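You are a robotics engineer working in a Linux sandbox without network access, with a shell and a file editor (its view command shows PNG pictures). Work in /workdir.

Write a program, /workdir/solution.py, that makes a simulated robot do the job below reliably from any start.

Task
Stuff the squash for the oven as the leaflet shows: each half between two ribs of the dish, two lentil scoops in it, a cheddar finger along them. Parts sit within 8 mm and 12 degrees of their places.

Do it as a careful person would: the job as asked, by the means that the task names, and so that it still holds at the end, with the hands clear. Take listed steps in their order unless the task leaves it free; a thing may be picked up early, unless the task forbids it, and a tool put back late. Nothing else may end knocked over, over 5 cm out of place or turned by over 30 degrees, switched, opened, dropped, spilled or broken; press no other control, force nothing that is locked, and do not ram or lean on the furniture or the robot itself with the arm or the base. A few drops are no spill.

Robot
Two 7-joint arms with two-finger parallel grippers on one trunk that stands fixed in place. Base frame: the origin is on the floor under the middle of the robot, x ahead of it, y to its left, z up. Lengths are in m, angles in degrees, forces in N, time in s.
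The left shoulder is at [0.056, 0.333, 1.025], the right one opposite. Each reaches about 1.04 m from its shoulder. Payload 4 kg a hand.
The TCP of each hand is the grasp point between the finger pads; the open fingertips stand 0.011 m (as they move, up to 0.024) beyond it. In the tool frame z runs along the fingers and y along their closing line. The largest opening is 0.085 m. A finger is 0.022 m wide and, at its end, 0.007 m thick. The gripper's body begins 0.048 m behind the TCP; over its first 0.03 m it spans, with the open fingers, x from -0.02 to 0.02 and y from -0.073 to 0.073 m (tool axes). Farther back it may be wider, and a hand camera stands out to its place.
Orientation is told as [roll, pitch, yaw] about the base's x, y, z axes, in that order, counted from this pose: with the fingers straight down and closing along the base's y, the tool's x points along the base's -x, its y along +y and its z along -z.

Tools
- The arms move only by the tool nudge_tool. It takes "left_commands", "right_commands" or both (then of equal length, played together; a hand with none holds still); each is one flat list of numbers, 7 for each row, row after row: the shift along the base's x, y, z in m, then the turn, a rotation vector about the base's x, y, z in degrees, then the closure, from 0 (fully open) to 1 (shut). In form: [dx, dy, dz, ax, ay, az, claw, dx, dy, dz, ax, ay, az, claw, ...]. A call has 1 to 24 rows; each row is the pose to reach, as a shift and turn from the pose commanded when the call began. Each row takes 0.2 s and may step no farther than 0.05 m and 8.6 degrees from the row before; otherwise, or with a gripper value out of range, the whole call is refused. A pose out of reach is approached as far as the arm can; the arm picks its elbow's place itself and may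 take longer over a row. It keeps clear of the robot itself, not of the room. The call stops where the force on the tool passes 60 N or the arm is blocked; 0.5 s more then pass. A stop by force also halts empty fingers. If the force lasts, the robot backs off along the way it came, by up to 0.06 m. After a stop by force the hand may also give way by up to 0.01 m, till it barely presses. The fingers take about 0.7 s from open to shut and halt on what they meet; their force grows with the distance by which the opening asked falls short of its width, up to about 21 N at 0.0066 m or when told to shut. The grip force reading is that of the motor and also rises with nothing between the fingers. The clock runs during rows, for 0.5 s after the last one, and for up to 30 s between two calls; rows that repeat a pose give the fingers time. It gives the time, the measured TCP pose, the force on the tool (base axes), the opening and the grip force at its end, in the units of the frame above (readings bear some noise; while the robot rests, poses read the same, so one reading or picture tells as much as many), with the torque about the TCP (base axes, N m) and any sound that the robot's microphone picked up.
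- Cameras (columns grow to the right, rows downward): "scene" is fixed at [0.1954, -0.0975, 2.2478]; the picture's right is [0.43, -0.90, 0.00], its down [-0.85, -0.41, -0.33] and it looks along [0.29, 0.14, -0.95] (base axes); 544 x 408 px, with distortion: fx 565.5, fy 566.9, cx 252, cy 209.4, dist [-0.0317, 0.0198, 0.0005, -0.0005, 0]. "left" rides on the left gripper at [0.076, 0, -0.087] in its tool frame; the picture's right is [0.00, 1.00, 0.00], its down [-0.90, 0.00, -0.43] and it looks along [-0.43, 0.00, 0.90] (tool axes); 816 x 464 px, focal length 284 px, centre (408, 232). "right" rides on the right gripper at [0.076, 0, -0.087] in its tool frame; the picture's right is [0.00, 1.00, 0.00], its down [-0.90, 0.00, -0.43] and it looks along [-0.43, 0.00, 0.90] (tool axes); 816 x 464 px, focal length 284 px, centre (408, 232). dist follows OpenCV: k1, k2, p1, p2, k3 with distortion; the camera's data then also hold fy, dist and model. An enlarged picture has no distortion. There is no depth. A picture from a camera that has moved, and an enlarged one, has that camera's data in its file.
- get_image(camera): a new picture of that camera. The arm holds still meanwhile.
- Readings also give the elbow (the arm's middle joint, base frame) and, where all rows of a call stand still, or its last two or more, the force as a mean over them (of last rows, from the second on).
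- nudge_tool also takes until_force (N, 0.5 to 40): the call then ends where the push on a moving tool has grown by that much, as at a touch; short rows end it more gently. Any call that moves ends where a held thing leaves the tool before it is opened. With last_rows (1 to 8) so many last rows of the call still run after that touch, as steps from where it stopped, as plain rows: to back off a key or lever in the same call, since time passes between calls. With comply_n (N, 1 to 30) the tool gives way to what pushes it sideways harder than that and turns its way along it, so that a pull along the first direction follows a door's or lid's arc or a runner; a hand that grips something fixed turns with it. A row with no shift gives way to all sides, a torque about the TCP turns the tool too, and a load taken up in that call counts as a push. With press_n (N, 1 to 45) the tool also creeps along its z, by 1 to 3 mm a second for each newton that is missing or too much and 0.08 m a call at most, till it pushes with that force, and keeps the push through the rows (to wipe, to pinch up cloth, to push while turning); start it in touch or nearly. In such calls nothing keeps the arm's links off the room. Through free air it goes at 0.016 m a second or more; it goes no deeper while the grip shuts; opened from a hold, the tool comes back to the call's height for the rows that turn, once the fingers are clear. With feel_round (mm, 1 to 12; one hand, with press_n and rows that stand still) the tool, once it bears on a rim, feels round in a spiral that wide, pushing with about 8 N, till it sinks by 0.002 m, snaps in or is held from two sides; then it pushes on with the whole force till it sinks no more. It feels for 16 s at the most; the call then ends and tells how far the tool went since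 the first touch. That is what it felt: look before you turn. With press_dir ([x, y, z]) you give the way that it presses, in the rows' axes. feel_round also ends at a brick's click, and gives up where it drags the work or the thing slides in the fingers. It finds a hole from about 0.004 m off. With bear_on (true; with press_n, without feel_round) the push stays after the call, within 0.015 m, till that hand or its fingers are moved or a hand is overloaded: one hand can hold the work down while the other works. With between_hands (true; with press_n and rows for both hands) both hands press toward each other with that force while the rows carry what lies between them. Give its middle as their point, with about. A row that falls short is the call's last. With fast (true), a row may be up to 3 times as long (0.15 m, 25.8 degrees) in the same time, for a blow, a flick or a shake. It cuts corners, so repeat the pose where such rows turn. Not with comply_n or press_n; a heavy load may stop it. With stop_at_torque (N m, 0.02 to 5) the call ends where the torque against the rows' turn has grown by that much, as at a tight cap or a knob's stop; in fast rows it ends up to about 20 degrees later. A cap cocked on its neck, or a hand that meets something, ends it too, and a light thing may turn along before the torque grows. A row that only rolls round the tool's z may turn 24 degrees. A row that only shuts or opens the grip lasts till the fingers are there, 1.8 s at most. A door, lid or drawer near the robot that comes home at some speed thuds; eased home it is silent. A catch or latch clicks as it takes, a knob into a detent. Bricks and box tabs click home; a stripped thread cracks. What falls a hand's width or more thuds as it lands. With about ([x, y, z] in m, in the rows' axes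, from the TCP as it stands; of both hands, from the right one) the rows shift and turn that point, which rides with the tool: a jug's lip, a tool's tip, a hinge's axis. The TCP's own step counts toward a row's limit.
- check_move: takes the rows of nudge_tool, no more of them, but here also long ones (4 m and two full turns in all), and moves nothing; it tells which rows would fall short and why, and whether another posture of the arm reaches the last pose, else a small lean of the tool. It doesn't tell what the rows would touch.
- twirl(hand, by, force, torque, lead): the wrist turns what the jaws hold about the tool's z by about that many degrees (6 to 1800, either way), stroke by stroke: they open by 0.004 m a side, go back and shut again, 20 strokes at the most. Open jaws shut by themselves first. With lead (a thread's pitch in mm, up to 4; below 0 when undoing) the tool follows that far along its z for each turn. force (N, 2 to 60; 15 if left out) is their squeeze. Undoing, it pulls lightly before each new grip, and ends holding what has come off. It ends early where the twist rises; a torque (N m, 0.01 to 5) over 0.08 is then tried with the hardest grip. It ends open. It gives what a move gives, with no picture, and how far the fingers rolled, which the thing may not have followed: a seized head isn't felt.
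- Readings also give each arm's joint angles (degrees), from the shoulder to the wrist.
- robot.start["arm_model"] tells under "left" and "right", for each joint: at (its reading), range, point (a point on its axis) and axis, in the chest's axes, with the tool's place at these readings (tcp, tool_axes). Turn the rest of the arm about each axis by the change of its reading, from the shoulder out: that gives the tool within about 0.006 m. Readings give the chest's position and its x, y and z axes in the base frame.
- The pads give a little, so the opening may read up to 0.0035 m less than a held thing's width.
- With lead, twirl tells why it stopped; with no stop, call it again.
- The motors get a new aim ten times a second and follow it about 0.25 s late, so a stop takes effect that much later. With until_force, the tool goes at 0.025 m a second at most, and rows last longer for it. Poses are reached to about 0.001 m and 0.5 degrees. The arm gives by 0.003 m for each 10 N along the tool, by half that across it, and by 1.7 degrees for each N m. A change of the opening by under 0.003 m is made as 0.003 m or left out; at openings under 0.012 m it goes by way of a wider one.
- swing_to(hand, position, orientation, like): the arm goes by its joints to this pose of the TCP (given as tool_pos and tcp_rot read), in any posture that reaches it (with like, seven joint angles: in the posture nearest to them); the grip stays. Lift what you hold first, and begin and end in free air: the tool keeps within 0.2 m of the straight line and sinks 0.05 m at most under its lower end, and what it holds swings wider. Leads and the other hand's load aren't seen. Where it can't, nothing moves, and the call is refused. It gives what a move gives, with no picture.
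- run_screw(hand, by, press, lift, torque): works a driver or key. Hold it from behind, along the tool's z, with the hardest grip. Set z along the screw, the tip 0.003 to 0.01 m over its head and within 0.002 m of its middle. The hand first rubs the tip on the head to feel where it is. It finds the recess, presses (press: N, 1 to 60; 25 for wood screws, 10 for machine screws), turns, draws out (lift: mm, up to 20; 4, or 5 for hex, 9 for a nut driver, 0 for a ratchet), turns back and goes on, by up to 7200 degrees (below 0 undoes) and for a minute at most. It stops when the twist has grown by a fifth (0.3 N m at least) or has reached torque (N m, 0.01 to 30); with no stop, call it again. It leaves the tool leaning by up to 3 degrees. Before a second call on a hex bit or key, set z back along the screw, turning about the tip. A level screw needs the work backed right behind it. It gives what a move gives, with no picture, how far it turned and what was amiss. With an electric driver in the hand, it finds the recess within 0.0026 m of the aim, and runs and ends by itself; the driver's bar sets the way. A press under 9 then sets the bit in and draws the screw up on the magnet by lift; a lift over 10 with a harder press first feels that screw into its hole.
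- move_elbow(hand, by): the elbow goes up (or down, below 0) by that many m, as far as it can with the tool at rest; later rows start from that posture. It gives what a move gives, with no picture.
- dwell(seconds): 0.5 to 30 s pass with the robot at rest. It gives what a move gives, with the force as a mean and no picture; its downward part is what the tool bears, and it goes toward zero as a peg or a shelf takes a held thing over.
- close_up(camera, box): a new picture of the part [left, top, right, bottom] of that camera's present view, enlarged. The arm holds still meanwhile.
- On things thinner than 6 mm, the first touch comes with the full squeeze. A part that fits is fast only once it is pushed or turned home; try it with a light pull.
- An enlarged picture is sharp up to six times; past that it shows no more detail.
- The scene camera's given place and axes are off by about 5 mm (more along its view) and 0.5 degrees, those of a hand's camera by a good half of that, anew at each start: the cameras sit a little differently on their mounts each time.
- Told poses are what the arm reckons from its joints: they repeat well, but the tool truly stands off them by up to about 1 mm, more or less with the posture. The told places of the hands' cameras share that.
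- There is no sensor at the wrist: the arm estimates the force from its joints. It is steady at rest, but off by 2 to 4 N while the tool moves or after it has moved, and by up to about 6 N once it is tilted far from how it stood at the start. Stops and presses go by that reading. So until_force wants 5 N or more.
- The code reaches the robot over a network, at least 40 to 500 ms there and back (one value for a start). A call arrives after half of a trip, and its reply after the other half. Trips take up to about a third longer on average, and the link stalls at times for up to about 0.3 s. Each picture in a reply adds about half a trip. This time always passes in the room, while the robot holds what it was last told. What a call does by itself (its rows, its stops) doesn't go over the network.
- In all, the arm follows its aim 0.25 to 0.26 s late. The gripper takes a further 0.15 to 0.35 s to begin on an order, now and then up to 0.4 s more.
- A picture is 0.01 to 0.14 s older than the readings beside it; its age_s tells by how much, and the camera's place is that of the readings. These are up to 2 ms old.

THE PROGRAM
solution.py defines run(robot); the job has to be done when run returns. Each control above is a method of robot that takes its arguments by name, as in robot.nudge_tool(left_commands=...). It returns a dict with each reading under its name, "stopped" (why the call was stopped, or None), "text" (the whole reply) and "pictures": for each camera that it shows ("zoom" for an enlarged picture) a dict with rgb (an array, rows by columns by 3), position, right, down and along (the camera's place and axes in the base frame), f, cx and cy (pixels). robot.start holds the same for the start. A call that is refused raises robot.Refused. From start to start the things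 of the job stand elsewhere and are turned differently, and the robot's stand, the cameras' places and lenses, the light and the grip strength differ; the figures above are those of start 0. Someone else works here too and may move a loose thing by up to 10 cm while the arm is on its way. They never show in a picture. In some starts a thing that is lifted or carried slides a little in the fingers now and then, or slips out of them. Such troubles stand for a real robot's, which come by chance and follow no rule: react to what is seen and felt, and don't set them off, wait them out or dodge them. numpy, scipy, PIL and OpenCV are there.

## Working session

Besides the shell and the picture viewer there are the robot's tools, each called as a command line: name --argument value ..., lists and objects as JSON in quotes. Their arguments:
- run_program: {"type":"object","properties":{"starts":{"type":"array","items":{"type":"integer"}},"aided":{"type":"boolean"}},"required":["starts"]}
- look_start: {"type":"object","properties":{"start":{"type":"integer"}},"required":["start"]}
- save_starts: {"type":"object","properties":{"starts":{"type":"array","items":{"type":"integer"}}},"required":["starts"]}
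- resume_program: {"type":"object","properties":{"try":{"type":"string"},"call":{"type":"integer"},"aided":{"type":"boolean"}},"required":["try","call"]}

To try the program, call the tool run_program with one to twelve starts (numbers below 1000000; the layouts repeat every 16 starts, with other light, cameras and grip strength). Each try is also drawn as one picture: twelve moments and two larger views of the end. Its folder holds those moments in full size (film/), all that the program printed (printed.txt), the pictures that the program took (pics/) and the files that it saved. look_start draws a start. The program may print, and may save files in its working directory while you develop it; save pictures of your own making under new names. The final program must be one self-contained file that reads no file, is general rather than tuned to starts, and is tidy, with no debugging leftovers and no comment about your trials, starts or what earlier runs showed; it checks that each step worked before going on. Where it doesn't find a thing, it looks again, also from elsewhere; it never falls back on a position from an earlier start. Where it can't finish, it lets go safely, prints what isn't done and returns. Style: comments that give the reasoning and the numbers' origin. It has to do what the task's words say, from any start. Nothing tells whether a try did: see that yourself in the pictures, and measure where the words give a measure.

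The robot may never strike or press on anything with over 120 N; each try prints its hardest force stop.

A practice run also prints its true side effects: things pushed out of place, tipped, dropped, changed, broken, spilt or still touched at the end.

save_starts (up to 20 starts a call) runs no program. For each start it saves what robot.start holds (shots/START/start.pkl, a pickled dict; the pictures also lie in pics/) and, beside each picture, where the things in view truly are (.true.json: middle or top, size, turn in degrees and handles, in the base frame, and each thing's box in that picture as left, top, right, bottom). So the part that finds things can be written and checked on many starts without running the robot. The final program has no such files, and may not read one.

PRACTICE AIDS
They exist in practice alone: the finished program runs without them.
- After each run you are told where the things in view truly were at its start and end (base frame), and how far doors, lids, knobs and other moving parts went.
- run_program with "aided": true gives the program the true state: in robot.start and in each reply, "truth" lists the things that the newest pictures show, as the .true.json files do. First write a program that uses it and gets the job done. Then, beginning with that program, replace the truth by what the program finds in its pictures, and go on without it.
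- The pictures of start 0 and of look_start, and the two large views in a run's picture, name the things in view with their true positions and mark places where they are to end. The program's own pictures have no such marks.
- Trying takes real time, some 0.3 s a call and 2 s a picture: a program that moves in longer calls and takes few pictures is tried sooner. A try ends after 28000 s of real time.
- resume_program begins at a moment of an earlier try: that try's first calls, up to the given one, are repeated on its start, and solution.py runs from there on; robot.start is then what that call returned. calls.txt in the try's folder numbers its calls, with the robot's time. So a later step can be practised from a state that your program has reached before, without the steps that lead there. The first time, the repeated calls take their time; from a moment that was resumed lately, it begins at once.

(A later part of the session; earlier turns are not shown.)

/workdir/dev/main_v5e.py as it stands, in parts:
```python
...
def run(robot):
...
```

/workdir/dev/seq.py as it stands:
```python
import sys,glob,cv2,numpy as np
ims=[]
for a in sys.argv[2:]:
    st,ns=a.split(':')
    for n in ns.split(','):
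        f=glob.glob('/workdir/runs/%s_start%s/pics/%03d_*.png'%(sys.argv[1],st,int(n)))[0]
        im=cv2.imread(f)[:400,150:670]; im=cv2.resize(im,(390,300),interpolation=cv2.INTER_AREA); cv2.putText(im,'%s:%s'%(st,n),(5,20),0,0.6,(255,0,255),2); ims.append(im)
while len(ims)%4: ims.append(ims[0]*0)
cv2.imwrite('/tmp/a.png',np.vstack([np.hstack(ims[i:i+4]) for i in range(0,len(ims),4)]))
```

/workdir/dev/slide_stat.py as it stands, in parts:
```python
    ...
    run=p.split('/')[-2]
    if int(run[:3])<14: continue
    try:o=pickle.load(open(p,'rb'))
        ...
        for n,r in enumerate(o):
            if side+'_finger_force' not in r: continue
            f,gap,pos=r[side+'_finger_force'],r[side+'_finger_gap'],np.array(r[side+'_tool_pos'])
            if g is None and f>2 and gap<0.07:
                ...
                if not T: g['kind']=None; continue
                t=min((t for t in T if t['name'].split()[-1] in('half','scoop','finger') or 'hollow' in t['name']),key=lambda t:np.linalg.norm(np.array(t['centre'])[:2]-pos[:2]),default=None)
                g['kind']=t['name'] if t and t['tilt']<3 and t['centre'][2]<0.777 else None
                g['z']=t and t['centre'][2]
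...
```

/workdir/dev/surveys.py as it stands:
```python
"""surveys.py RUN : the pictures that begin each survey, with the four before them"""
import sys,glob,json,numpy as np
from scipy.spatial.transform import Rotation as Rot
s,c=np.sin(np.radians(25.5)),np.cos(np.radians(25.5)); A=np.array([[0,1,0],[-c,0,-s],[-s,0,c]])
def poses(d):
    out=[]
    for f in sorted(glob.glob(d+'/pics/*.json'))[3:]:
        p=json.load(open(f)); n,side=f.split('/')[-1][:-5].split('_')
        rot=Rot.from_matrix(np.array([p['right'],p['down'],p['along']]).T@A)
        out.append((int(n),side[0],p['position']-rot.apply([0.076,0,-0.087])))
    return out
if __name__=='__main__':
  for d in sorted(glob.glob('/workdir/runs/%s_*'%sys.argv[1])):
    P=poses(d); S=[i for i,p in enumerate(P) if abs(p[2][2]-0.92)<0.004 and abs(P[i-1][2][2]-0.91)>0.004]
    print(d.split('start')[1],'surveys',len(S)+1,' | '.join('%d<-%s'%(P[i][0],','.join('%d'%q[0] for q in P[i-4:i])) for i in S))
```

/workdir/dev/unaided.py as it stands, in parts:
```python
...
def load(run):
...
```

```bash
cd /workdir && ls runs/*/out.pkl | wc -l; python3 - <<'E'
import pickle
o=pickle.load(open('/workdir/runs/047_start6202/out.pkl','rb'))
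for n in range(30,48):
    r=o[n]; print(n,r['call'],[ (k,r[k]) for k in r if 'finger' in k], bool(r.get('pictures')), [(t['name'],t['centre'],t['tilt']) for t in (r.get('truth') or [])][:3])
print({t['name'] for r in o for t in r.get('truth') or []})
E
```

```text
128
30 nudge_tool [('left_finger_gap', 0.0655), ('left_finger_force', 0.0), ('right_finger_gap', 0.0853), ('right_finger_force', 0.2)] False [('hollow squash half', [0.712, 0.405, 0.775], 0), ('lentil stuffing scoop', [0.747, -0.145, 0.773], 0), ('lentil stuffing scoop', [0.672, -0.145, 0.773], 0)]
31 nudge_tool [('left_finger_gap', 0.0853), ('left_finger_force', 0.0), ('right_finger_gap', 0.0853), ('right_finger_force', 0.0)] False [('hollow squash half', [0.712, 0.405, 0.775], 0), ('lentil stuffing scoop', [0.747, -0.145, 0.773], 0), ('lentil stuffing scoop', [0.672, -0.145, 0.773], 0)]
32 get_image [] True [('hollow squash half', [0.712, 0.405, 0.775], 0), ('lentil stuffing scoop', [0.747, -0.145, 0.773], 0), ('lentil stuffing scoop', [0.672, -0.145, 0.773], 0)]
33 nudge_tool [('left_finger_gap', 0.0853), ('left_finger_force', 0.1), ('right_finger_gap', 0.0853), ('right_finger_force', 0.0)] False [('hollow squash half', [0.712, 0.405, 0.775], 0), ('lentil stuffing scoop', [0.747, -0.145, 0.773], 0), ('lentil stuffing scoop', [0.672, -0.145, 0.773], 0)]
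34 get_image [] True [('hollow squash half', [0.712, 0.405, 0.775], 0), ('lentil stuffing scoop', [0.747, -0.145, 0.773], 0), ('lentil stuffing scoop', [0.672, -0.145, 0.773], 0)]
35 nudge_tool [('left_finger_gap', 0.0705), ('left_finger_force', 0.0), ('right_finger_gap', 0.0853), ('right_finger_force', 0.0)] False [('hollow squash half', [0.712, 0.405, 0.775], 0), ('lentil stuffing scoop', [0.747, -0.145, 0.773], 0), ('lentil stuffing scoop', [0.672, -0.145, 0.773], 0)]
36 get_image [] True [('hollow squash half', [0.712, 0.405, 0.775], 0), ('lentil stuffing scoop', [0.747, -0.145, 0.773], 0), ('lentil stuffing scoop', [0.672, -0.145, 0.773], 0)]
37 nudge_tool [('left_finger_gap', 0.0705), ('left_finger_force', 0.1), ('right_finger_gap', 0.0853), ('right_finger_force', 0.0)] False [('hollow squash half', [0.712, 0.405, 0.775], 0), ('lentil stuffing scoop', [0.747, -0.145, 0.773], 0), ('lentil stuffing scoop', [0.672, -0.145, 0.773], 0)]
38 nudge_tool [('left_finger_gap', 0.056), ('left_finger_force', 5.8), ('right_finger_gap', 0.0853), ('right_finger_force', 0.0)] False [('hollow squash half', [0.712, 0.405, 0.775], 0), ('lentil stuffing scoop', [0.747, -0.145, 0.773], 0), ('lentil stuffing scoop', [0.672, -0.145, 0.773], 0)]
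39 nudge_tool [('left_finger_gap', 0.056), ('left_finger_force', 5.5), ('right_finger_gap', 0.0853), ('right_finger_force', 0.1)] False [('hollow squash half', [0.712, 0.405, 0.775], 0), ('lentil stuffing scoop', [0.747, -0.145, 0.773], 0), ('lentil stuffing scoop', [0.672, -0.145, 0.773], 0)]
40 nudge_tool [('left_finger_gap', 0.056), ('left_finger_force', 5.5), ('right_finger_gap', 0.0853), ('right_finger_force', 0.0)] False [('hollow squash half', [0.712, 0.405, 0.775], 0), ('lentil stuffing scoop', [0.747, -0.145, 0.773], 0), ('lentil stuffing scoop', [0.672, -0.145, 0.773], 0)]
41 get_image [] True [('hollow squash half', [0.712, 0.405, 0.775], 0), ('lentil stuffing scoop', [0.747, -0.145, 0.773], 0), ('lentil stuffing scoop', [0.672, -0.145, 0.773], 0)]
42 nudge_tool [('left_finger_gap', 0.056), ('left_finger_force', 6.0), ('right_finger_gap', 0.0853), ('right_finger_force', 0.0)] False [('hollow squash half', [0.712, 0.405, 0.775], 0), ('lentil stuffing scoop', [0.747, -0.145, 0.773], 0), ('lentil stuffing scoop', [0.672, -0.145, 0.773], 0)]
43 get_image [] True [('hollow squash half', [0.712, 0.405, 0.775], 0), ('lentil stuffing scoop', [0.747, -0.145, 0.773], 0), ('lentil stuffing scoop', [0.672, -0.145, 0.773], 0)]
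44 nudge_tool [('left_finger_gap', 0.0655), ('left_finger_force', 0.0), ('right_finger_gap', 0.0853), ('right_finger_force', 0.0)] False [('hollow squash half', [0.712, 0.405, 0.775], 0), ('lentil stuffing scoop', [0.747, -0.145, 0.773], 0), ('lentil stuffing scoop', [0.672, -0.145, 0.773], 0)]
45 nudge_tool [('left_finger_gap', 0.0655), ('left_finger_force', 0.0), ('right_finger_gap', 0.0853), ('right_finger_force', 0.1)] False [('hollow squash half', [0.712, 0.405, 0.775], 0), ('lentil stuffing scoop', [0.747, -0.145, 0.773], 0), ('lentil stuffing scoop', [0.672, -0.145, 0.773], 0)]
46 nudge_tool [('left_finger_gap', 0.0853), ('left_finger_force', 0.0), ('right_finger_gap', 0.0853), ('right_finger_force', 0.0)] False [('hollow squash half', [0.712, 0.405, 0.775], 0), ('lentil stuffing scoop', [0.747, -0.145, 0.773], 0), ('lentil stuffing scoop', [0.672, -0.145, 0.773], 0)]
47 get_image [] True [('hollow squash half', [0.712, 0.405, 0.775], 0), ('lentil stuffing scoop', [0.747, -0.145, 0.773], 0), ('lentil stuffing scoop', [0.672, -0.145, 0.773], 0)]
{'dinner fork', 'cream side plate', 'lentil stuffing scoop', 'ribbed oven dish', 'hollow squash half', 'cheddar finger', 'squash leaflet', 'piece of stuffing', 'walnut carving board'}
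```

```bash
cd /workdir && sed -i "s/in('half','scoop','finger') or 'hollow' in t\['name'\])/in('half','scoop','finger'))/; s/t\['centre'\]\[2\]<0.777/t['centre'][2]<0.7775/" dev/slide_stat.py && python3 - <<'E'
import re
s=open('/workdir/dev/slide_stat.py').read()
s=s.replace("if int(run[:3])<14: continue","if int(run[:3])<18: continue")
open('/workdir/dev/slide_stat.py','w').write(s)
import pickle
o=pickle.load(open('/workdir/runs/047_start6202/out.pkl','rb'))
print(o[41]['pictures'].keys() if isinstance(o[41]['pictures'],dict) else o[41]['pictures'], [k for k in o[41]])
E
```

```text
dict_keys(['left']) ['stopped', 'text', 'taken', 'truth', 'pictures', 'call', 'args']
```

```bash
cd /workdir && python3 - <<'E'
s=open('/workdir/dev/slide_stat.py').read()
s=s.replace("""            if side+'_finger_force' not in r: continue
""","""            if side+'_finger_force' not in r: r=dict(last,pictures=r.get('pictures'),truth=r.get('truth'),stopped=None)
            last=r
""")
open('/workdir/dev/slide_stat.py','w').write(s)
E
python3 dev/slide_stat.py 2>&1 | cut -c1-900
```

```text
hollow squash half 272 lost 14
   {-10: 1, -7: 2, -6: 2, -5: 4, -4: 3, -3: 4, -2: 1, -1: 2, 0: 121, 1: 131, 2: 1}
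   [(-6, '018_start36'), (-5, '019_start40'), (-7, '020_start41'), (-7, '030_start1075'), (-5, '033_start1075'), (-4, '033_start1075'), (-5, '034_start79'), (-10, '035_start1075'), (-4, '038_start85'), (-5, '041_start4000'), (-4, '041_start4000'), (-6, '043_start92')]
     lost ('018_start38', 39, [-1.0, 0.0, 47.0], 2.0)
     lost ('019_start44', 69, [-0.0, 0.0, 47.0], 1.6)
     lost ('020_start40', 209, [0.0, -1.0, 81.0], 2.0)
     lost ('020_start40', 288, [-1.0, -100.0, 82.0], 3.7)
     lost ('023_start54', 152, [-5.0, -63.0, 48.0], 3.0)
     lost ('023_start56', 222, [-1.0, -0.0, 45.0], 1.3)
     lost ('031_start0', 27, [-1.0, -0.0, 25.0], 1.4)
     lost ('032_start0', 67, [0.0, -1.0, 48.0], 1.7)
     lost ('032_start54', 62, [-9.0, -111.0, 46.0], 3.0)
     lost ('034_start78', 105, [0.0, -0.0, 47.0], 1.4)
     lost ('035_start81', 55, [-11.0, -161.0, 46.0], 4.0)
     lost ('043_start91', 24, [0.0, -0.0, 40.0], 1.5)
     lost ('047_start6303', 57, [-0.0, 0.0, 47.0], 1.3)
     lost ('047_start6303', 95, [-1.0, -0.0, 47.0], 1.3)
cheddar finger 233 lost 15
   {-4: 1, -3: 4, -2: 12, -1: 11, 0: 170, 1: 35}
   [(-4, '021_start48')]
     lost ('018_start36', 248, [-0.0, 0.0, 66.0], 1.8)
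     lost ('018_start36', 207, [-0.0, -0.0, 69.0], 2.1)
     lost ('018_start38', 267, [39.0, -91.0, 65.0], 3.4)
     lost ('021_start48', 188, [0.0, -1.0, 47.0], 1.5)
     lost ('021_start50', 206, [0.0, 0.0, 64.0], 2.3)
     lost ('030_start1011', 190, [0.0, -0.0, 55.0], 1.8)
     lost ('035_start1075', 224, [75.0, -162.0, 66.0], 5.0)
     lost ('037_start2707', 277, [-0.0, -0.0, 66.0], 1.9)
     lost ('037_start2707', 301, [26.0, -56.0, 64.0], 3.5)
     lost ('043_start92', 330, [0.0, 0.0, 51.0], 1.5)
     lost ('044_start93', 680, [0.0, -1.0, 55.0], 1.9)
     lost ('044_start93', 703, [0.0, -0.0, 55.0], 2.1)
     lost ('047_start6303', 406, [27.0, -72.0, 65.0], 3.4)
     lost ('047_start6303', 365, [43.0, 85.0, 65.0], 4.1)
     lost ('047_start6808', 319, [-1.0, 0.0, 54.0], 1.9)
lentil stuffing scoop 513 lost 5
   {-1: 3, 0: 213, 1: 292, 2: 3, 3: 1, 4: 1}
   []
     lost ('023_start57', 334, [-1.0, 0.0, 55.0], 1.8)
     lost ('023_start58', 474, [1.0, -0.0, 55.0], 1.9)
     lost ('030_start1052', 161, [1.0, 156.0, 54.0], 4.0)
     lost ('039_start86', 601, [15.0, 105.0, 54.0], 3.8)
     lost ('044_start94', 165, [-0.0, -0.0, 55.0], 1.8)
```

run_program --starts '[10000,10101,10202,10303,10404,10505,10606,10707,10808,10909,11010,11111]'

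```text
start 10000: the program ran to its end; ended at 433 s after 247 calls; force stops 0; side effects: none; picture: runs/050_start10000/film.png
truly, at the start (base frame, m): hollow squash half middle [0.712, 0.455, 0.775], turned -90.0 degrees; lentil stuffing scoop middle [0.747, -0.095, 0.773], turned -90.0 degrees; lentil stuffing scoop middle [0.68, -0.077, 0.773], turned -76.0 degrees; cheddar finger middle [0.602, 0.425, 0.765], turned 0.0 degrees; hollow squash half middle [0.712, 0.372, 0.775], turned -90.0 degrees; lentil stuffing scoop middle [0.756, -0.155, 0.773], turned -68.0 degrees; lentil stuffing scoop middle [0.672, -0.165, 0.773], turned -90.0 degrees; cheddar finger middle [0.602, 0.31, 0.765], turned 0.0 degrees; hollow squash half middle [0.712, 0.289, 0.775], turned -90.0 degrees; lentil stuffing scoop middle [0.747, -0.235, 0.773], turned -90.0 degrees; lentil stuffing scoop middle [0.672, -0.235, 0.773], turned -90.0 degrees; cheddar finger middle [0.602, -0.165, 0.765], turned 0.0 degrees; walnut carving board middle [0.672, 0.1, 0.755], turned -90.0 degrees; ribbed oven dish middle [0.694, 0.1, 0.773], turned -90.0 degrees
truly, at the end (base frame, m): hollow squash half middle [0.693, 0.183, 0.78], turned -90.0 degrees; lentil stuffing scoop middle [0.675, 0.183, 0.79], turned -89.0 degrees; lentil stuffing scoop middle [0.716, 0.183, 0.79], turned -76.0 degrees; cheddar finger middle [0.694, 0.182, 0.809], turned 91.0 degrees; hollow squash half middle [0.693, 0.1, 0.78], turned -90.0 degrees; lentil stuffing scoop middle [0.713, 0.101, 0.79], turned -72.0 degrees; lentil stuffing scoop middle [0.675, 0.101, 0.79], turned -90.0 degrees; cheddar finger middle [0.694, 0.1, 0.809], turned 90.0 degrees; hollow squash half middle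 [0.694, 0.017, 0.78], turned -91.0 degrees; lentil stuffing scoop middle [0.711, 0.015, 0.79], turned -94.0 degrees; lentil stuffing scoop middle [0.676, 0.018, 0.79], turned -90.0 degrees; cheddar finger middle [0.695, 0.018, 0.809], turned -90.0 degrees; cream side plate middle [0.76, 0.658, 0.76], turned -8.0 degrees
All three halves are stuffed.

start 10101: the program ran to its end; ended at 413 s after 244 calls; force stops 0; side effects: none; picture: runs/050_start10101/film.png
truly, at the start (base frame, m): hollow squash half middle [0.712, 0.255, 0.775], turned -90.0 degrees; lentil stuffing scoop middle [0.747, -0.295, 0.773], turned -90.0 degrees; lentil stuffing scoop middle [0.666, -0.309, 0.773], turned -96.0 degrees; cheddar finger middle [0.583, 0.217, 0.765], turned 161.0 degrees; hollow squash half middle [0.712, 0.172, 0.775], turned -90.0 degrees; lentil stuffing scoop middle [0.747, -0.365, 0.773], turned -90.0 degrees; lentil stuffing scoop middle [0.672, -0.365, 0.773], turned -90.0 degrees; cheddar finger middle [0.588, 0.11, 0.765], turned -89.0 degrees; hollow squash half middle [0.712, 0.089, 0.775], turned -90.0 degrees; lentil stuffing scoop middle [0.747, -0.435, 0.773], turned -90.0 degrees; lentil stuffing scoop middle [0.672, -0.435, 0.773], turned -90.0 degrees; cheddar finger middle [0.602, -0.365, 0.765], turned 0.0 degrees
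truly, at the end (base frame, m): hollow squash half middle [0.693, -0.018, 0.78], turned -90.0 degrees; lentil stuffing scoop middle [0.713, -0.019, 0.79], turned -89.0 degrees; lentil stuffing scoop middle [0.676, -0.017, 0.79], turned -100.0 degrees; cheddar finger middle [0.695, -0.019, 0.809], turned 90.0 degrees; hollow squash half middle [0.693, -0.1, 0.78], turned -90.0 degrees; lentil stuffing scoop middle [0.712, -0.1, 0.79], turned -91.0 degrees; lentil stuffing scoop middle [0.674, -0.1, 0.79], turned -93.0 degrees; cheddar finger middle [0.693, -0.1, 0.809], turned -89.0 degrees; hollow squash half middle [0.693, -0.182, 0.78], turned -90.0 degrees; lentil stuffing scoop middle [0.713, -0.181, 0.79], turned -90.0 degrees; lentil stuffing scoop middle [0.675, -0.181, 0.79], turned -91.0 degrees; cheddar finger middle [0.695, -0.182, 0.809], turned -90.0 degrees; cream side plate middle [0.745, 0.448, 0.76], turned -10.0 degrees
All three halves are stuffed.

start 10202: the program ran to its end; ended at 550 s after 283 calls; force stops 0; side effects: none; picture: runs/050_start10202/film.png
truly, at the start (base frame, m): hollow squash half middle [0.712, 0.405, 0.775], turned -90.0 degrees; lentil stuffing scoop middle [0.747, -0.145, 0.773], turned -90.0 degrees; lentil stuffing scoop middle [0.672, -0.145, 0.773], turned -90.0 degrees; cheddar finger middle [0.602, 0.375, 0.765], turned 0.0 degrees; hollow squash half middle [0.712, 0.322, 0.775], turned -90.0 degrees; lentil stuffing scoop middle [0.747, -0.215, 0.773], turned -90.0 degrees; lentil stuffing scoop middle [0.672, -0.215, 0.773], turned -90.0 degrees; cheddar finger middle [0.602, 0.26, 0.765], turned 0.0 degrees; hollow squash half middle [0.712, 0.239, 0.775], turned -90.0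 degrees; lentil stuffing scoop middle [0.734, -0.269, 0.773], turned -128.0 degrees; lentil stuffing scoop middle [0.672, -0.285, 0.773], turned -90.0 degrees; cheddar finger middle [0.593, -0.217, 0.765], turned -161.0 degrees; walnut carving board middle [0.672, 0.05, 0.755], turned -90.0 degrees; ribbed oven dish middle [0.694, 0.05, 0.773], turned -90.0 degrees
truly, at the end (base frame, m): hollow squash half middle [0.692, 0.132, 0.78], turned -90.0 degrees; lentil stuffing scoop middle [0.712, 0.133, 0.79], turned -90.0 degrees; lentil stuffing scoop middle [0.673, 0.132, 0.79], turned -90.0 degrees; cheddar finger middle [0.694, 0.132, 0.809], turned 90.0 degrees; hollow squash half middle [0.694, 0.049, 0.78], turned -90.0 degrees; lentil stuffing scoop middle [0.712, 0.05, 0.79], turned -120.0 degrees; lentil stuffing scoop middle [0.674, 0.049, 0.79], turned -91.0 degrees; cheddar finger middle [0.695, 0.05, 0.809], turned 90.0 degrees; hollow squash half middle [0.694, -0.033, 0.78], turned -90.0 degrees; lentil stuffing scoop middle [0.715, -0.032, 0.79], turned -132.0 degrees; lentil stuffing scoop middle [0.675, -0.032, 0.79], turned -90.0 degrees; cheddar finger middle [0.695, -0.032, 0.809], turned -89.0 degrees; cream side plate middle [0.754, 0.612, 0.76], turned -7.0 degrees
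All three halves are stuffed.

start 10303: the program ran to its end; ended at 591 s after 335 calls; force stops 0; side effects: none; picture: runs/050_start10303/film.png
truly, at the start (base frame, m): hollow squash half middle [0.712, 0.305, 0.775], turned -90.0 degrees; lentil stuffing scoop middle [0.747, -0.245, 0.773], turned -90.0 degrees; lentil stuffing scoop middle [0.672, -0.245, 0.773], turned -90.0 degrees; cheddar finger middle [0.602, 0.275, 0.765], turned 0.0 degrees; hollow squash half middle [0.712, 0.222, 0.775], turned -90.0 degrees; lentil stuffing scoop middle [0.747, -0.315, 0.773], turned -90.0 degrees; lentil stuffing scoop middle [0.672, -0.315, 0.773], turned -90.0 degrees; cheddar finger middle [0.602, 0.16, 0.765], turned 0.0 degrees; hollow squash half middle [0.712, 0.139, 0.775], turned -90.0 degrees; lentil stuffing scoop middle [0.766, -0.366, 0.773], turned -53.0 degrees; lentil stuffing scoop middle [0.672, -0.385, 0.773], turned -90.0 degrees; cheddar finger middle [0.602, -0.315, 0.765], turned 0.0 degrees; walnut carving board middle [0.672, -0.05, 0.755], turned -90.0 degrees; ribbed oven dish middle [0.694, -0.05, 0.773], turned -90.0 degrees
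truly, at the end (base frame, m): hollow squash half middle [0.692, 0.032, 0.78], turned -90.0 degrees; lentil stuffing scoop middle [0.674, 0.031, 0.79], turned -90.0 degrees; lentil stuffing scoop middle [0.711, 0.033, 0.79], turned -91.0 degrees; cheddar finger middle [0.693, 0.032, 0.809], turned 89.0 degrees; hollow squash half middle [0.693, -0.05, 0.78], turned -90.0 degrees; lentil stuffing scoop middle [0.713, -0.049, 0.79], turned -91.0 degrees; lentil stuffing scoop middle [0.675, -0.052, 0.79], turned -91.0 degrees; cheddar finger middle [0.694, -0.05, 0.809], turned 89.0 degrees; hollow squash half middle [0.692, -0.132, 0.78], turned -90.0 degrees; lentil stuffing scoop middle [0.712, -0.133, 0.79], turned -51.0 degrees; lentil stuffing scoop middle [0.675, -0.134, 0.79], turned -164.0 degrees; cheddar finger middle [0.694, -0.133, 0.809], turned -89.0 degrees; cream side plate middle [0.703, 0.53, 0.76], turned 32.0 degrees
All three halves are stuffed.

start 10404: the program ran to its end; ended at 685 s after 363 calls; force stops 0; side effects: none; picture: runs/050_start10404/film.png
truly, at the start (base frame, m): hollow squash half middle [0.662, 0.405, 0.775], turned -90.0 degrees; lentil stuffing scoop middle [0.697, -0.145, 0.773], turned -90.0 degrees; lentil stuffing scoop middle [0.622, -0.145, 0.773], turned -90.0 degrees; cheddar finger middle [0.552, 0.375, 0.765], turned 0.0 degrees; hollow squash half middle [0.662, 0.322, 0.775], turned -90.0 degrees; lentil stuffing scoop middle [0.697, -0.215, 0.773], turned -90.0 degrees; lentil stuffing scoop middle [0.622, -0.215, 0.773], turned -90.0 degrees; cheddar finger middle [0.552, 0.26, 0.765], turned 0.0 degrees; hollow squash half middle [0.662, 0.239, 0.775], turned -90.0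 degrees; lentil stuffing scoop middle [0.697, -0.285, 0.773], turned -90.0 degrees; lentil stuffing scoop middle [0.622, -0.285, 0.773], turned -90.0 degrees; cheddar finger middle [0.532, -0.224, 0.765], turned -67.0 degrees; walnut carving board middle [0.622, 0.05, 0.755], turned -90.0 degrees; ribbed oven dish middle [0.644, 0.05, 0.773], turned -90.0 degrees
truly, at the end (base frame, m): hollow squash half middle [0.644, 0.132, 0.78], turned -90.0 degrees; lentil stuffing scoop middle [0.625, 0.132, 0.79], turned -90.0 degrees; lentil stuffing scoop middle [0.663, 0.131, 0.79], turned -92.0 degrees; cheddar finger middle [0.645, 0.131, 0.809], turned 90.0 degrees; hollow squash half middle [0.643, 0.049, 0.78], turned -90.0 degrees; lentil stuffing scoop middle [0.625, 0.049, 0.79], turned -90.0 degrees; lentil stuffing scoop middle [0.66, 0.049, 0.79], turned -94.0 degrees; cheddar finger middle [0.645, 0.05, 0.809], turned 90.0 degrees; hollow squash half middle [0.643, -0.033, 0.78], turned -90.0 degrees; lentil stuffing scoop middle [0.625, -0.033, 0.79], turned 134.0 degrees; lentil stuffing scoop middle [0.662, -0.034, 0.79], turned -90.0 degrees; cheddar finger middle [0.645, -0.033, 0.809], turned -90.0 degrees; cream side plate middle [0.698, 0.611, 0.76], turned 8.0 degrees
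All three halves are stuffed.

start 10505: the program ran to its end; ended at 999 s after 493 calls; force stops 0; side effects: none; picture: runs/050_start10505/film.png
truly, at the start (base frame, m): hollow squash half middle [0.662, 0.405, 0.775], turned -90.0 degrees; lentil stuffing scoop middle [0.689, -0.152, 0.773], turned 116.0 degrees; lentil stuffing scoop middle [0.633, -0.157, 0.773], turned -67.0 degrees; cheddar finger middle [0.552, 0.375, 0.765], turned 0.0 degrees; hollow squash half middle [0.662, 0.322, 0.775], turned -90.0 degrees; lentil stuffing scoop middle [0.697, -0.215, 0.773], turned -90.0 degrees; lentil stuffing scoop middle [0.635, -0.21, 0.773], turned -7.0 degrees; cheddar finger middle [0.566, 0.244, 0.765], turned -10.0 degrees; hollow squash half middle [0.662, 0.239, 0.775], turned -90.0 degrees; lentil stuffing scoop middle [0.697, -0.285, 0.773], turned -90.0 degrees; lentil stuffing scoop middle [0.622, -0.285, 0.773], turned -90.0 degrees; cheddar finger middle [0.552, -0.215, 0.765], turned 0.0 degrees; ribbed oven dish middle [0.644, 0.05, 0.773], turned -90.0 degrees; walnut carving board middle [0.622, 0.05, 0.755], turned -90.0 degrees; squash leaflet middle [0.886, -0.144, 0.883], turned -91.0 degrees
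truly, at the end (base frame, m): hollow squash half middle [0.642, 0.131, 0.78], turned -90.0 degrees; lentil stuffing scoop middle [0.661, 0.13, 0.79], turned 115.0 degrees; lentil stuffing scoop middle [0.623, 0.132, 0.79], turned -102.0 degrees; cheddar finger middle [0.552, 0.375, 0.765], turned 0.0 degrees; hollow squash half middle [0.642, 0.049, 0.78], turned -90.0 degrees; lentil stuffing scoop middle [0.662, 0.047, 0.79], turned -90.0 degrees; lentil stuffing scoop middle [0.633, -0.04, 0.792], turned 99.0 degrees; cheddar finger middle [0.566, 0.244, 0.765], turned -10.0 degrees; hollow squash half middle [0.642, -0.035, 0.78], turned -88.0 degrees; lentil stuffing scoop middle [0.662, -0.033, 0.79], turned -89.0 degrees; lentil stuffing scoop middle [0.624, 0.05, 0.79], turned -90.0 degrees; cheddar finger middle [0.552, -0.215, 0.765], turned 0.0 degrees; cream side plate middle [0.651, 0.631, 0.76], turned 16.0 degrees
Not in place: 1 x lentil scoop, 3 x cheddar finger

start 10606: the program ran to its end; ended at 469 s after 252 calls; force stops 0; side effects: none; picture: runs/050_start10606/film.png
truly, at the start (base frame, m): hollow squash half middle [0.612, 0.405, 0.775], turned -90.0 degrees; lentil stuffing scoop middle [0.647, -0.145, 0.773], turned -90.0 degrees; lentil stuffing scoop middle [0.572, -0.145, 0.773], turned -90.0 degrees; cheddar finger middle [0.502, 0.375, 0.765], turned 0.0 degrees; hollow squash half middle [0.612, 0.322, 0.775], turned -90.0 degrees; lentil stuffing scoop middle [0.643, -0.208, 0.773], turned 106.0 degrees; lentil stuffing scoop middle [0.572, -0.215, 0.773], turned -90.0 degrees; cheddar finger middle [0.502, 0.26, 0.765], turned 0.0 degrees; hollow squash half middle [0.612, 0.239, 0.775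], turned -90.0 degrees; lentil stuffing scoop middle [0.647, -0.285, 0.773], turned -90.0 degrees; lentil stuffing scoop middle [0.572, -0.285, 0.773], turned -90.0 degrees; cheddar finger middle [0.502, -0.215, 0.765], turned 0.0 degrees; cream side plate middle [0.615, 0.567, 0.76], turned 1.0 degrees; ribbed oven dish middle [0.594, 0.05, 0.773], turned -90.0 degrees; walnut carving board middle [0.572, 0.05, 0.755], turned -90.0 degrees; dinner fork middle [0.805, 0.217, 0.772], turned 19.0 degrees
truly, at the end (base frame, m): hollow squash half middle [0.593, 0.132, 0.78], turned -90.0 degrees; lentil stuffing scoop middle [0.612, 0.134, 0.79], turned -89.0 degrees; lentil stuffing scoop middle [0.574, 0.132, 0.79], turned -90.0 degrees; cheddar finger middle [0.593, 0.133, 0.809], turned 89.0 degrees; hollow squash half middle [0.594, 0.05, 0.78], turned -90.0 degrees; lentil stuffing scoop middle [0.615, 0.049, 0.79], turned 105.0 degrees; lentil stuffing scoop middle [0.576, 0.049, 0.79], turned -90.0 degrees; cheddar finger middle [0.595, 0.05, 0.809], turned 90.0 degrees; hollow squash half middle [0.594, -0.033, 0.78], turned -90.0 degrees; lentil stuffing scoop middle [0.613, -0.032, 0.79], turned -90.0 degrees; lentil stuffing scoop middle [0.575, -0.032, 0.79], turned -91.0 degrees; cheddar finger middle [0.594, -0.033, 0.809], turned -90.0 degrees; cream side plate middle [0.615, 0.567, 0.76], turned 1.0 degrees
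All three halves are stuffed.

start 10707: the program ran to its end; ended at 440 s after 248 calls; force stops 0; side effects: none; picture: runs/050_start10707/film.png
truly, at the start (base frame, m): hollow squash half middle [0.612, 0.355, 0.775], turned -90.0 degrees; lentil stuffing scoop middle [0.647, -0.195, 0.773], turned -90.0 degrees; lentil stuffing scoop middle [0.572, -0.195, 0.773], turned -90.0 degrees; cheddar finger middle [0.485, 0.319, 0.765], turned -4.0 degrees; hollow squash half middle [0.612, 0.272, 0.775], turned -90.0 degrees; lentil stuffing scoop middle [0.647, -0.265, 0.773], turned -90.0 degrees; lentil stuffing scoop middle [0.572, -0.265, 0.773], turned -90.0 degrees; cheddar finger middle [0.49, 0.22, 0.765], turned -38.0 degrees; hollow squash half middle [0.612, 0.189, 0.775], turned -90.0 degrees; lentil stuffing scoop middle [0.647, -0.335, 0.773], turned -90.0 degrees; lentil stuffing scoop middle [0.561, -0.326, 0.773], turned 115.0 degrees; cheddar finger middle [0.5, -0.278, 0.765], turned 167.0 degrees; ribbed oven dish middle [0.594, 0.0, 0.773], turned -90.0 degrees; walnut carving board middle [0.572, 0.0, 0.755], turned -90.0 degrees
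truly, at the end (base frame, m): hollow squash half middle [0.592, 0.081, 0.78], turned -90.0 degrees; lentil stuffing scoop middle [0.574, 0.081, 0.79], turned -90.0 degrees; lentil stuffing scoop middle [0.612, 0.082, 0.79], turned -90.0 degrees; cheddar finger middle [0.593, 0.081, 0.809], turned 88.0 degrees; hollow squash half middle [0.593, 0.0, 0.78], turned -90.0 degrees; lentil stuffing scoop middle [0.613, 0.001, 0.79], turned -90.0 degrees; lentil stuffing scoop middle [0.575, 0.0, 0.79], turned -90.0 degrees; cheddar finger middle [0.595, -0.001, 0.809], turned -90.0 degrees; hollow squash half middle [0.593, -0.083, 0.78], turned -90.0 degrees; lentil stuffing scoop middle [0.575, -0.082, 0.79], turned -90.0 degrees; lentil stuffing scoop middle [0.613, -0.084, 0.79], turned 114.0 degrees; cheddar finger middle [0.594, -0.083, 0.809], turned 89.0 degrees; cream side plate middle [0.598, 0.544, 0.76], turned 0.0 degrees
All three halves are stuffed.

start 10808: the program ran to its end; ended at 485 s after 253 calls; force stops 0; side effects: none; picture: runs/050_start10808/film.png
truly, at the start (base frame, m): hollow squash half middle [0.662, 0.405, 0.775], turned -90.0 degrees; lentil stuffing scoop middle [0.697, -0.145, 0.773], turned -90.0 degrees; lentil stuffing scoop middle [0.622, -0.145, 0.773], turned -90.0 degrees; cheddar finger middle [0.537, 0.359, 0.765], turned 56.0 degrees; hollow squash half middle [0.662, 0.322, 0.775], turned -90.0 degrees; lentil stuffing scoop middle [0.684, -0.215, 0.773], turned -159.0 degrees; lentil stuffing scoop middle [0.622, -0.215, 0.773], turned -90.0 degrees; cheddar finger middle [0.552, 0.26, 0.765], turned 0.0 degrees; hollow squash half middle [0.662, 0.239, 0.775], turned -90.0 degrees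; lentil stuffing scoop middle [0.697, -0.285, 0.773], turned -90.0 degrees; lentil stuffing scoop middle [0.622, -0.285, 0.773], turned -90.0 degrees; cheddar finger middle [0.552, -0.215, 0.765], turned 0.0 degrees; ribbed oven dish middle [0.644, 0.05, 0.773], turned -90.0 degrees; walnut carving board middle [0.622, 0.05, 0.755], turned -90.0 degrees; squash leaflet middle [0.867, -0.116, 0.883], turned -88.0 degrees
truly, at the end (base frame, m): hollow squash half middle [0.643, 0.132, 0.78], turned -90.0 degrees; lentil stuffing scoop middle [0.624, 0.132, 0.79], turned -90.0 degrees; lentil stuffing scoop middle [0.661, 0.132, 0.79], turned -90.0 degrees; cheddar finger middle [0.645, 0.132, 0.809], turned 90.0 degrees; hollow squash half middle [0.643, 0.05, 0.78], turned -90.0 degrees; lentil stuffing scoop middle [0.663, 0.049, 0.79], turned -165.0 degrees; lentil stuffing scoop middle [0.626, 0.05, 0.79], turned -90.0 degrees; cheddar finger middle [0.644, 0.051, 0.809], turned 90.0 degrees; hollow squash half middle [0.643, -0.033, 0.78], turned -90.0 degrees; lentil stuffing scoop middle [0.663, -0.034, 0.79], turned -90.0 degrees; lentil stuffing scoop middle [0.625, -0.033, 0.79], turned -90.0 degrees; cheddar finger middle [0.644, -0.032, 0.809], turned -90.0 degrees; cream side plate middle [0.649, 0.607, 0.76], turned -22.0 degrees
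All three halves are stuffed.

start 10909: the program ran to its end; ended at 478 s after 272 calls; force stops 0; side effects: none; picture: runs/050_start10909/film.png
truly, at the start (base frame, m): hollow squash half middle [0.662, 0.405, 0.775], turned -90.0 degrees; lentil stuffing scoop middle [0.697, -0.145, 0.773], turned -90.0 degrees; lentil stuffing scoop middle [0.622, -0.145, 0.773], turned -90.0 degrees; cheddar finger middle [0.552, 0.375, 0.765], turned 0.0 degrees; hollow squash half middle [0.662, 0.322, 0.775], turned -90.0 degrees; lentil stuffing scoop middle [0.694, -0.198, 0.773], turned -160.0 degrees; lentil stuffing scoop middle [0.622, -0.215, 0.773], turned -90.0 degrees; cheddar finger middle [0.542, 0.274, 0.765], turned 47.0 degrees; hollow squash half middle [0.662, 0.239, 0.775], turned -90.0 degrees; lentil stuffing scoop middle [0.697, -0.285, 0.773], turned -90.0 degrees; lentil stuffing scoop middle [0.62, -0.268, 0.773], turned -62.0 degrees; cheddar finger middle [0.552, -0.215, 0.765], turned 0.0 degrees; ribbed oven dish middle [0.644, 0.05, 0.773], turned -90.0 degrees; walnut carving board middle [0.622, 0.05, 0.755], turned -90.0 degrees; squash leaflet middle [0.887, -0.138, 0.883], turned -93.0 degrees
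truly, at the end (base frame, m): hollow squash half middle [0.643, 0.131, 0.78], turned -90.0 degrees; lentil stuffing scoop middle [0.625, 0.131, 0.79], turned -135.0 degrees; lentil stuffing scoop middle [0.661, 0.131, 0.79], turned -89.0 degrees; cheddar finger middle [0.644, 0.13, 0.809], turned 90.0 degrees; hollow squash half middle [0.643, 0.05, 0.78], turned -90.0 degrees; lentil stuffing scoop middle [0.664, 0.051, 0.79], turned -166.0 degrees; lentil stuffing scoop middle [0.625, 0.05, 0.79], turned -135.0 degrees; cheddar finger middle [0.644, 0.05, 0.809], turned 90.0 degrees; hollow squash half middle [0.642, -0.033, 0.78], turned -90.0 degrees; lentil stuffing scoop middle [0.625, -0.033, 0.79], turned -91.0 degrees; lentil stuffing scoop middle [0.661, -0.034, 0.79], turned -61.0 degrees; cheddar finger middle [0.643, -0.033, 0.809], turned -90.0 degrees; cream side plate middle [0.734, 0.615, 0.76], turned -15.0 degrees
All three halves are stuffed.

start 11010: the program ran to its end; ended at 522 s after 271 calls; force stops 0; side effects: none; picture: runs/050_start11010/film.png
truly, at the start (base frame, m): hollow squash half middle [0.662, 0.355, 0.775], turned -90.0 degrees; lentil stuffing scoop middle [0.703, -0.214, 0.773], turned 85.0 degrees; lentil stuffing scoop middle [0.622, -0.195, 0.773], turned -90.0 degrees; cheddar finger middle [0.552, 0.325, 0.765], turned 0.0 degrees; hollow squash half middle [0.662, 0.272, 0.775], turned -90.0 degrees; lentil stuffing scoop middle [0.697, -0.265, 0.773], turned -90.0 degrees; lentil stuffing scoop middle [0.622, -0.265, 0.773], turned -90.0 degrees; cheddar finger middle [0.552, 0.21, 0.765], turned 0.0 degrees; hollow squash half middle [0.662, 0.189, 0.775], turned -90.0 degrees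; lentil stuffing scoop middle [0.697, -0.335, 0.773], turned -90.0 degrees; lentil stuffing scoop middle [0.622, -0.335, 0.773], turned -90.0 degrees; cheddar finger middle [0.552, -0.265, 0.765], turned 0.0 degrees; walnut carving board middle [0.622, 0.0, 0.755], turned -90.0 degrees; ribbed oven dish middle [0.644, 0.0, 0.773], turned -90.0 degrees; cream side plate middle [0.657, 0.55, 0.76], turned 4.0 degrees; dinner fork middle [0.855, 0.167, 0.772], turned 19.0 degrees
truly, at the end (base frame, m): hollow squash half middle [0.641, 0.081, 0.78], turned -90.0 degrees; lentil stuffing scoop middle [0.623, 0.081, 0.79], turned 47.0 degrees; lentil stuffing scoop middle [0.66, 0.082, 0.79], turned -90.0 degrees; cheddar finger middle [0.642, 0.08, 0.809], turned 91.0 degrees; hollow squash half middle [0.643, -0.001, 0.78], turned -90.0 degrees; lentil stuffing scoop middle [0.663, -0.001, 0.79], turned -89.0 degrees; lentil stuffing scoop middle [0.625, 0.0, 0.79], turned -90.0 degrees; cheddar finger middle [0.645, -0.001, 0.809], turned 90.0 degrees; hollow squash half middle [0.644, -0.083, 0.78], turned -90.0 degrees; lentil stuffing scoop middle [0.661, -0.081, 0.79], turned -98.0 degrees; lentil stuffing scoop middle [0.627, -0.082, 0.79], turned -106.0 degrees; cheddar finger middle [0.644, -0.083, 0.809], turned -91.0 degrees; cream side plate middle [0.657, 0.55, 0.76], turned 4.0 degrees
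All three halves are stuffed.

start 11111: the program ran to its end; ended at 464 s after 251 calls; force stops 0; side effects: none; picture: runs/050_start11111/film.png
truly, at the start (base frame, m): hollow squash half middle [0.612, 0.355, 0.775], turned -90.0 degrees; lentil stuffing scoop middle [0.647, -0.195, 0.773], turned -90.0 degrees; lentil stuffing scoop middle [0.572, -0.195, 0.773], turned -90.0 degrees; cheddar finger middle [0.502, 0.325, 0.765], turned 0.0 degrees; hollow squash half middle [0.612, 0.272, 0.775], turned -90.0 degrees; lentil stuffing scoop middle [0.647, -0.265, 0.773], turned -90.0 degrees; lentil stuffing scoop middle [0.558, -0.277, 0.773], turned 59.0 degrees; cheddar finger middle [0.502, 0.21, 0.765], turned 0.0 degrees; hollow squash half middle [0.612, 0.189, 0.775], turned -90.0 degrees; lentil stuffing scoop middle [0.66, -0.32, 0.773], turned 106.0 degrees; lentil stuffing scoop middle [0.572, -0.335, 0.773], turned -90.0 degrees; cheddar finger middle [0.502, -0.265, 0.765], turned 0.0 degrees; ribbed oven dish middle [0.594, 0.0, 0.773], turned -90.0 degrees; walnut carving board middle [0.572, 0.0, 0.755], turned -90.0 degrees; dinner fork middle [0.805, 0.167, 0.772], turned 19.0 degrees; piece of stuffing middle [0.863, 0.23, 0.769], turned -51.0 degrees
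truly, at the end (base frame, m): hollow squash half middle [0.593, 0.083, 0.78], turned -90.0 degrees; lentil stuffing scoop middle [0.575, 0.083, 0.79], turned -90.0 degrees; lentil stuffing scoop middle [0.612, 0.081, 0.79], turned -90.0 degrees; cheddar finger middle [0.594, 0.083, 0.809], turned 90.0 degrees; hollow squash half middle [0.594, 0.0, 0.78], turned -90.0 degrees; lentil stuffing scoop middle [0.613, -0.002, 0.79], turned -90.0 degrees; lentil stuffing scoop middle [0.575, 0.0, 0.79], turned 59.0 degrees; cheddar finger middle [0.595, 0.0, 0.809], turned 90.0 degrees; hollow squash half middle [0.592, -0.082, 0.78], turned -90.0 degrees; lentil stuffing scoop middle [0.612, -0.083, 0.79], turned 104.0 degrees; lentil stuffing scoop middle [0.573, -0.081, 0.79], turned -90.0 degrees; cheddar finger middle [0.594, -0.082, 0.809], turned -91.0 degrees; cream side plate middle [0.708, 0.535, 0.76], turned -7.0 degrees
All three halves are stuffed.
```

```bash
cd /workdir && python3 dev/surveys.py 050 | cut -c1-420; ls runs/050_start10505/pics/*.png | sed 's/.*\///; s/_.*//' | tr '\n' ' '
```

```text
10000 surveys 4 84<-68,74,77,81 | 202<-188,194,196,200 | 271<-256,262,265,269
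10101 surveys 4 85<-69,75,78,82 | 201<-187,193,195,199 | 269<-255,260,262,267
10202 surveys 5 93<-76,82,85,90 | 195<-172,177,179,181 | 246<-232,238,240,244 | 313<-300,305,307,311
10303 surveys 7 83<-66,72,75,80 | 196<-179,183,186,188 | 232<-215,217,219,221 | 268<-252,254,256,258 | 301<-287,292,294,298 | 366<-353,358,360,364
10404 surveys 8 85<-69,75,78,82 | 198<-180,186,188,190 | 227<-217,219,221,224 | 263<-247,249,251,253 | 298<-282,284,286,288 | 332<-316,324,326,330 | 398<-384,390,392,396
10505 surveys 13 91<-75,81,84,88 | 151<-135,140,142,144 | 205<-188,190,192,195 | 230<-215,217,222,224 | 295<-281,287,289,293 | 328<-311,313,315,320 | 365<-344,346,348,353 | 402<-381,383,385,390 | 439<-418,420,422,427 | 474<-455,457,459,463 | 510<-490,492,494,498 | 524<-516,518,520,522
10606 surveys 4 84<-68,75,77,82 | 209<-194,200,202,207 | 279<-264,270,273,277
10707 surveys 4 84<-67,74,76,82 | 204<-190,195,198,202 | 274<-259,265,268,272
10808 surveys 4 91<-75,81,84,88 | 210<-196,202,204,208 | 280<-265,270,274,278
10909 surveys 5 85<-68,74,77,83 | 207<-193,199,201,205 | 247<-231,237,241,244 | 299<-284,291,293,297
11010 surveys 5 85<-68,74,77,83 | 195<-182,188,190,192 | 231<-215,223,225,229 | 300<-286,291,293,298
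11111 surveys 4 86<-68,75,77,84 | 211<-196,202,204,208 | 279<-265,270,272,277
000 000 000 010 014 015 018 022 026 029 031 034 036 043 046 051 054 056 063 065 070 073 075 081 084 088 091 093 097 099 101 104 106 109 115 117 122 125 127 133 135 140 142 144 151 153 157 159 161 163 168 170 176 178 184 186 188 190 192 195 205 207 210 212 215 217 222 224 230 233 236 238 240 242 247 249 255 257 261 263 265 271 273 277 279 281 287 289 293 295 297 300 303 305 307 309 311 313 315 320 328 330 334 336 338 340 342 344 346 348 353 365 368 371 373 375 377 379 381 383 385 390 402 404 408 410 412 414 416 418 420 422 427 439 441 445 447 449 451 453 455 457 459 463 474 476 479 481 483 485 487 490 492 494 498 510 512 516 518 520 522 524 526 528 530 534 536 538 541 543 545 
```

```bash
cd /workdir && python3 dev/seq.py 050 10505:273,277,279,281,287,289,293,303,305,307,309,311,313,315,320,336
```

```text
(no output)
```

View /tmp/a.png

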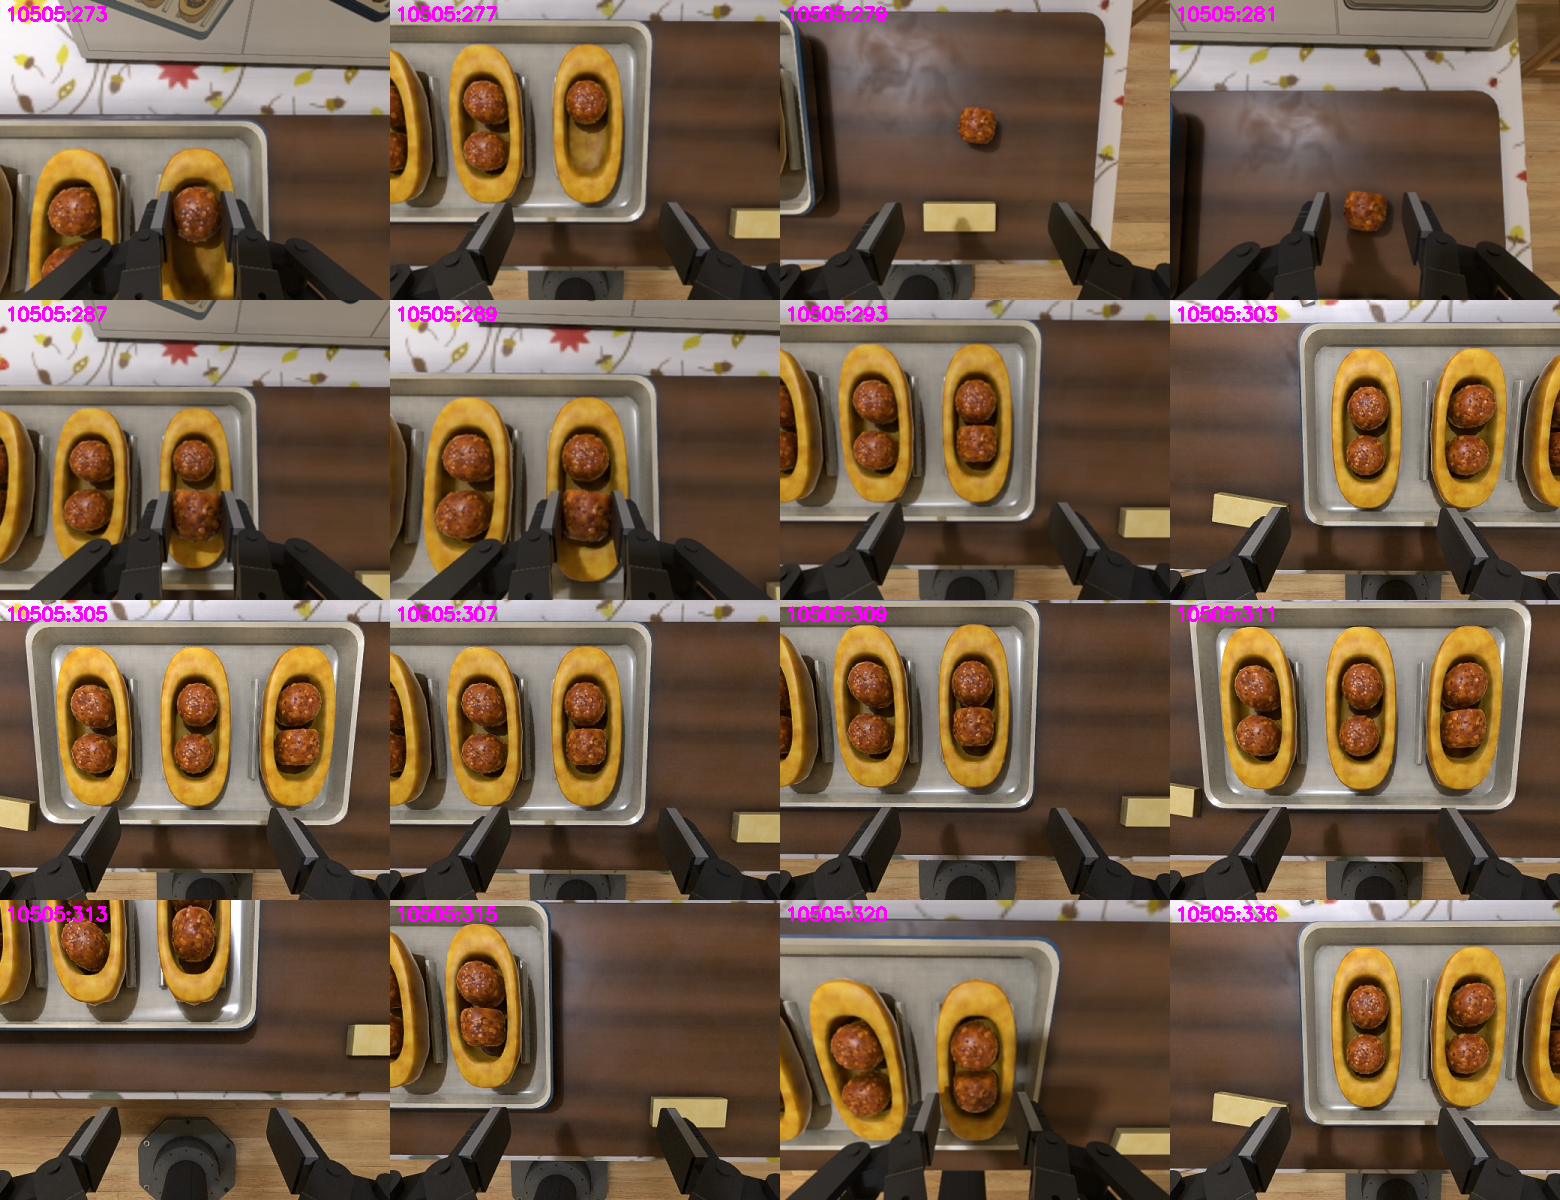

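```bash
cd /workdir && python3 dev/seq.py 050 10505:142,144,151,157,190,192,195,210,222,224,230,236,353,390,427,463,498,522,541,545
```

```text
(no output)
```

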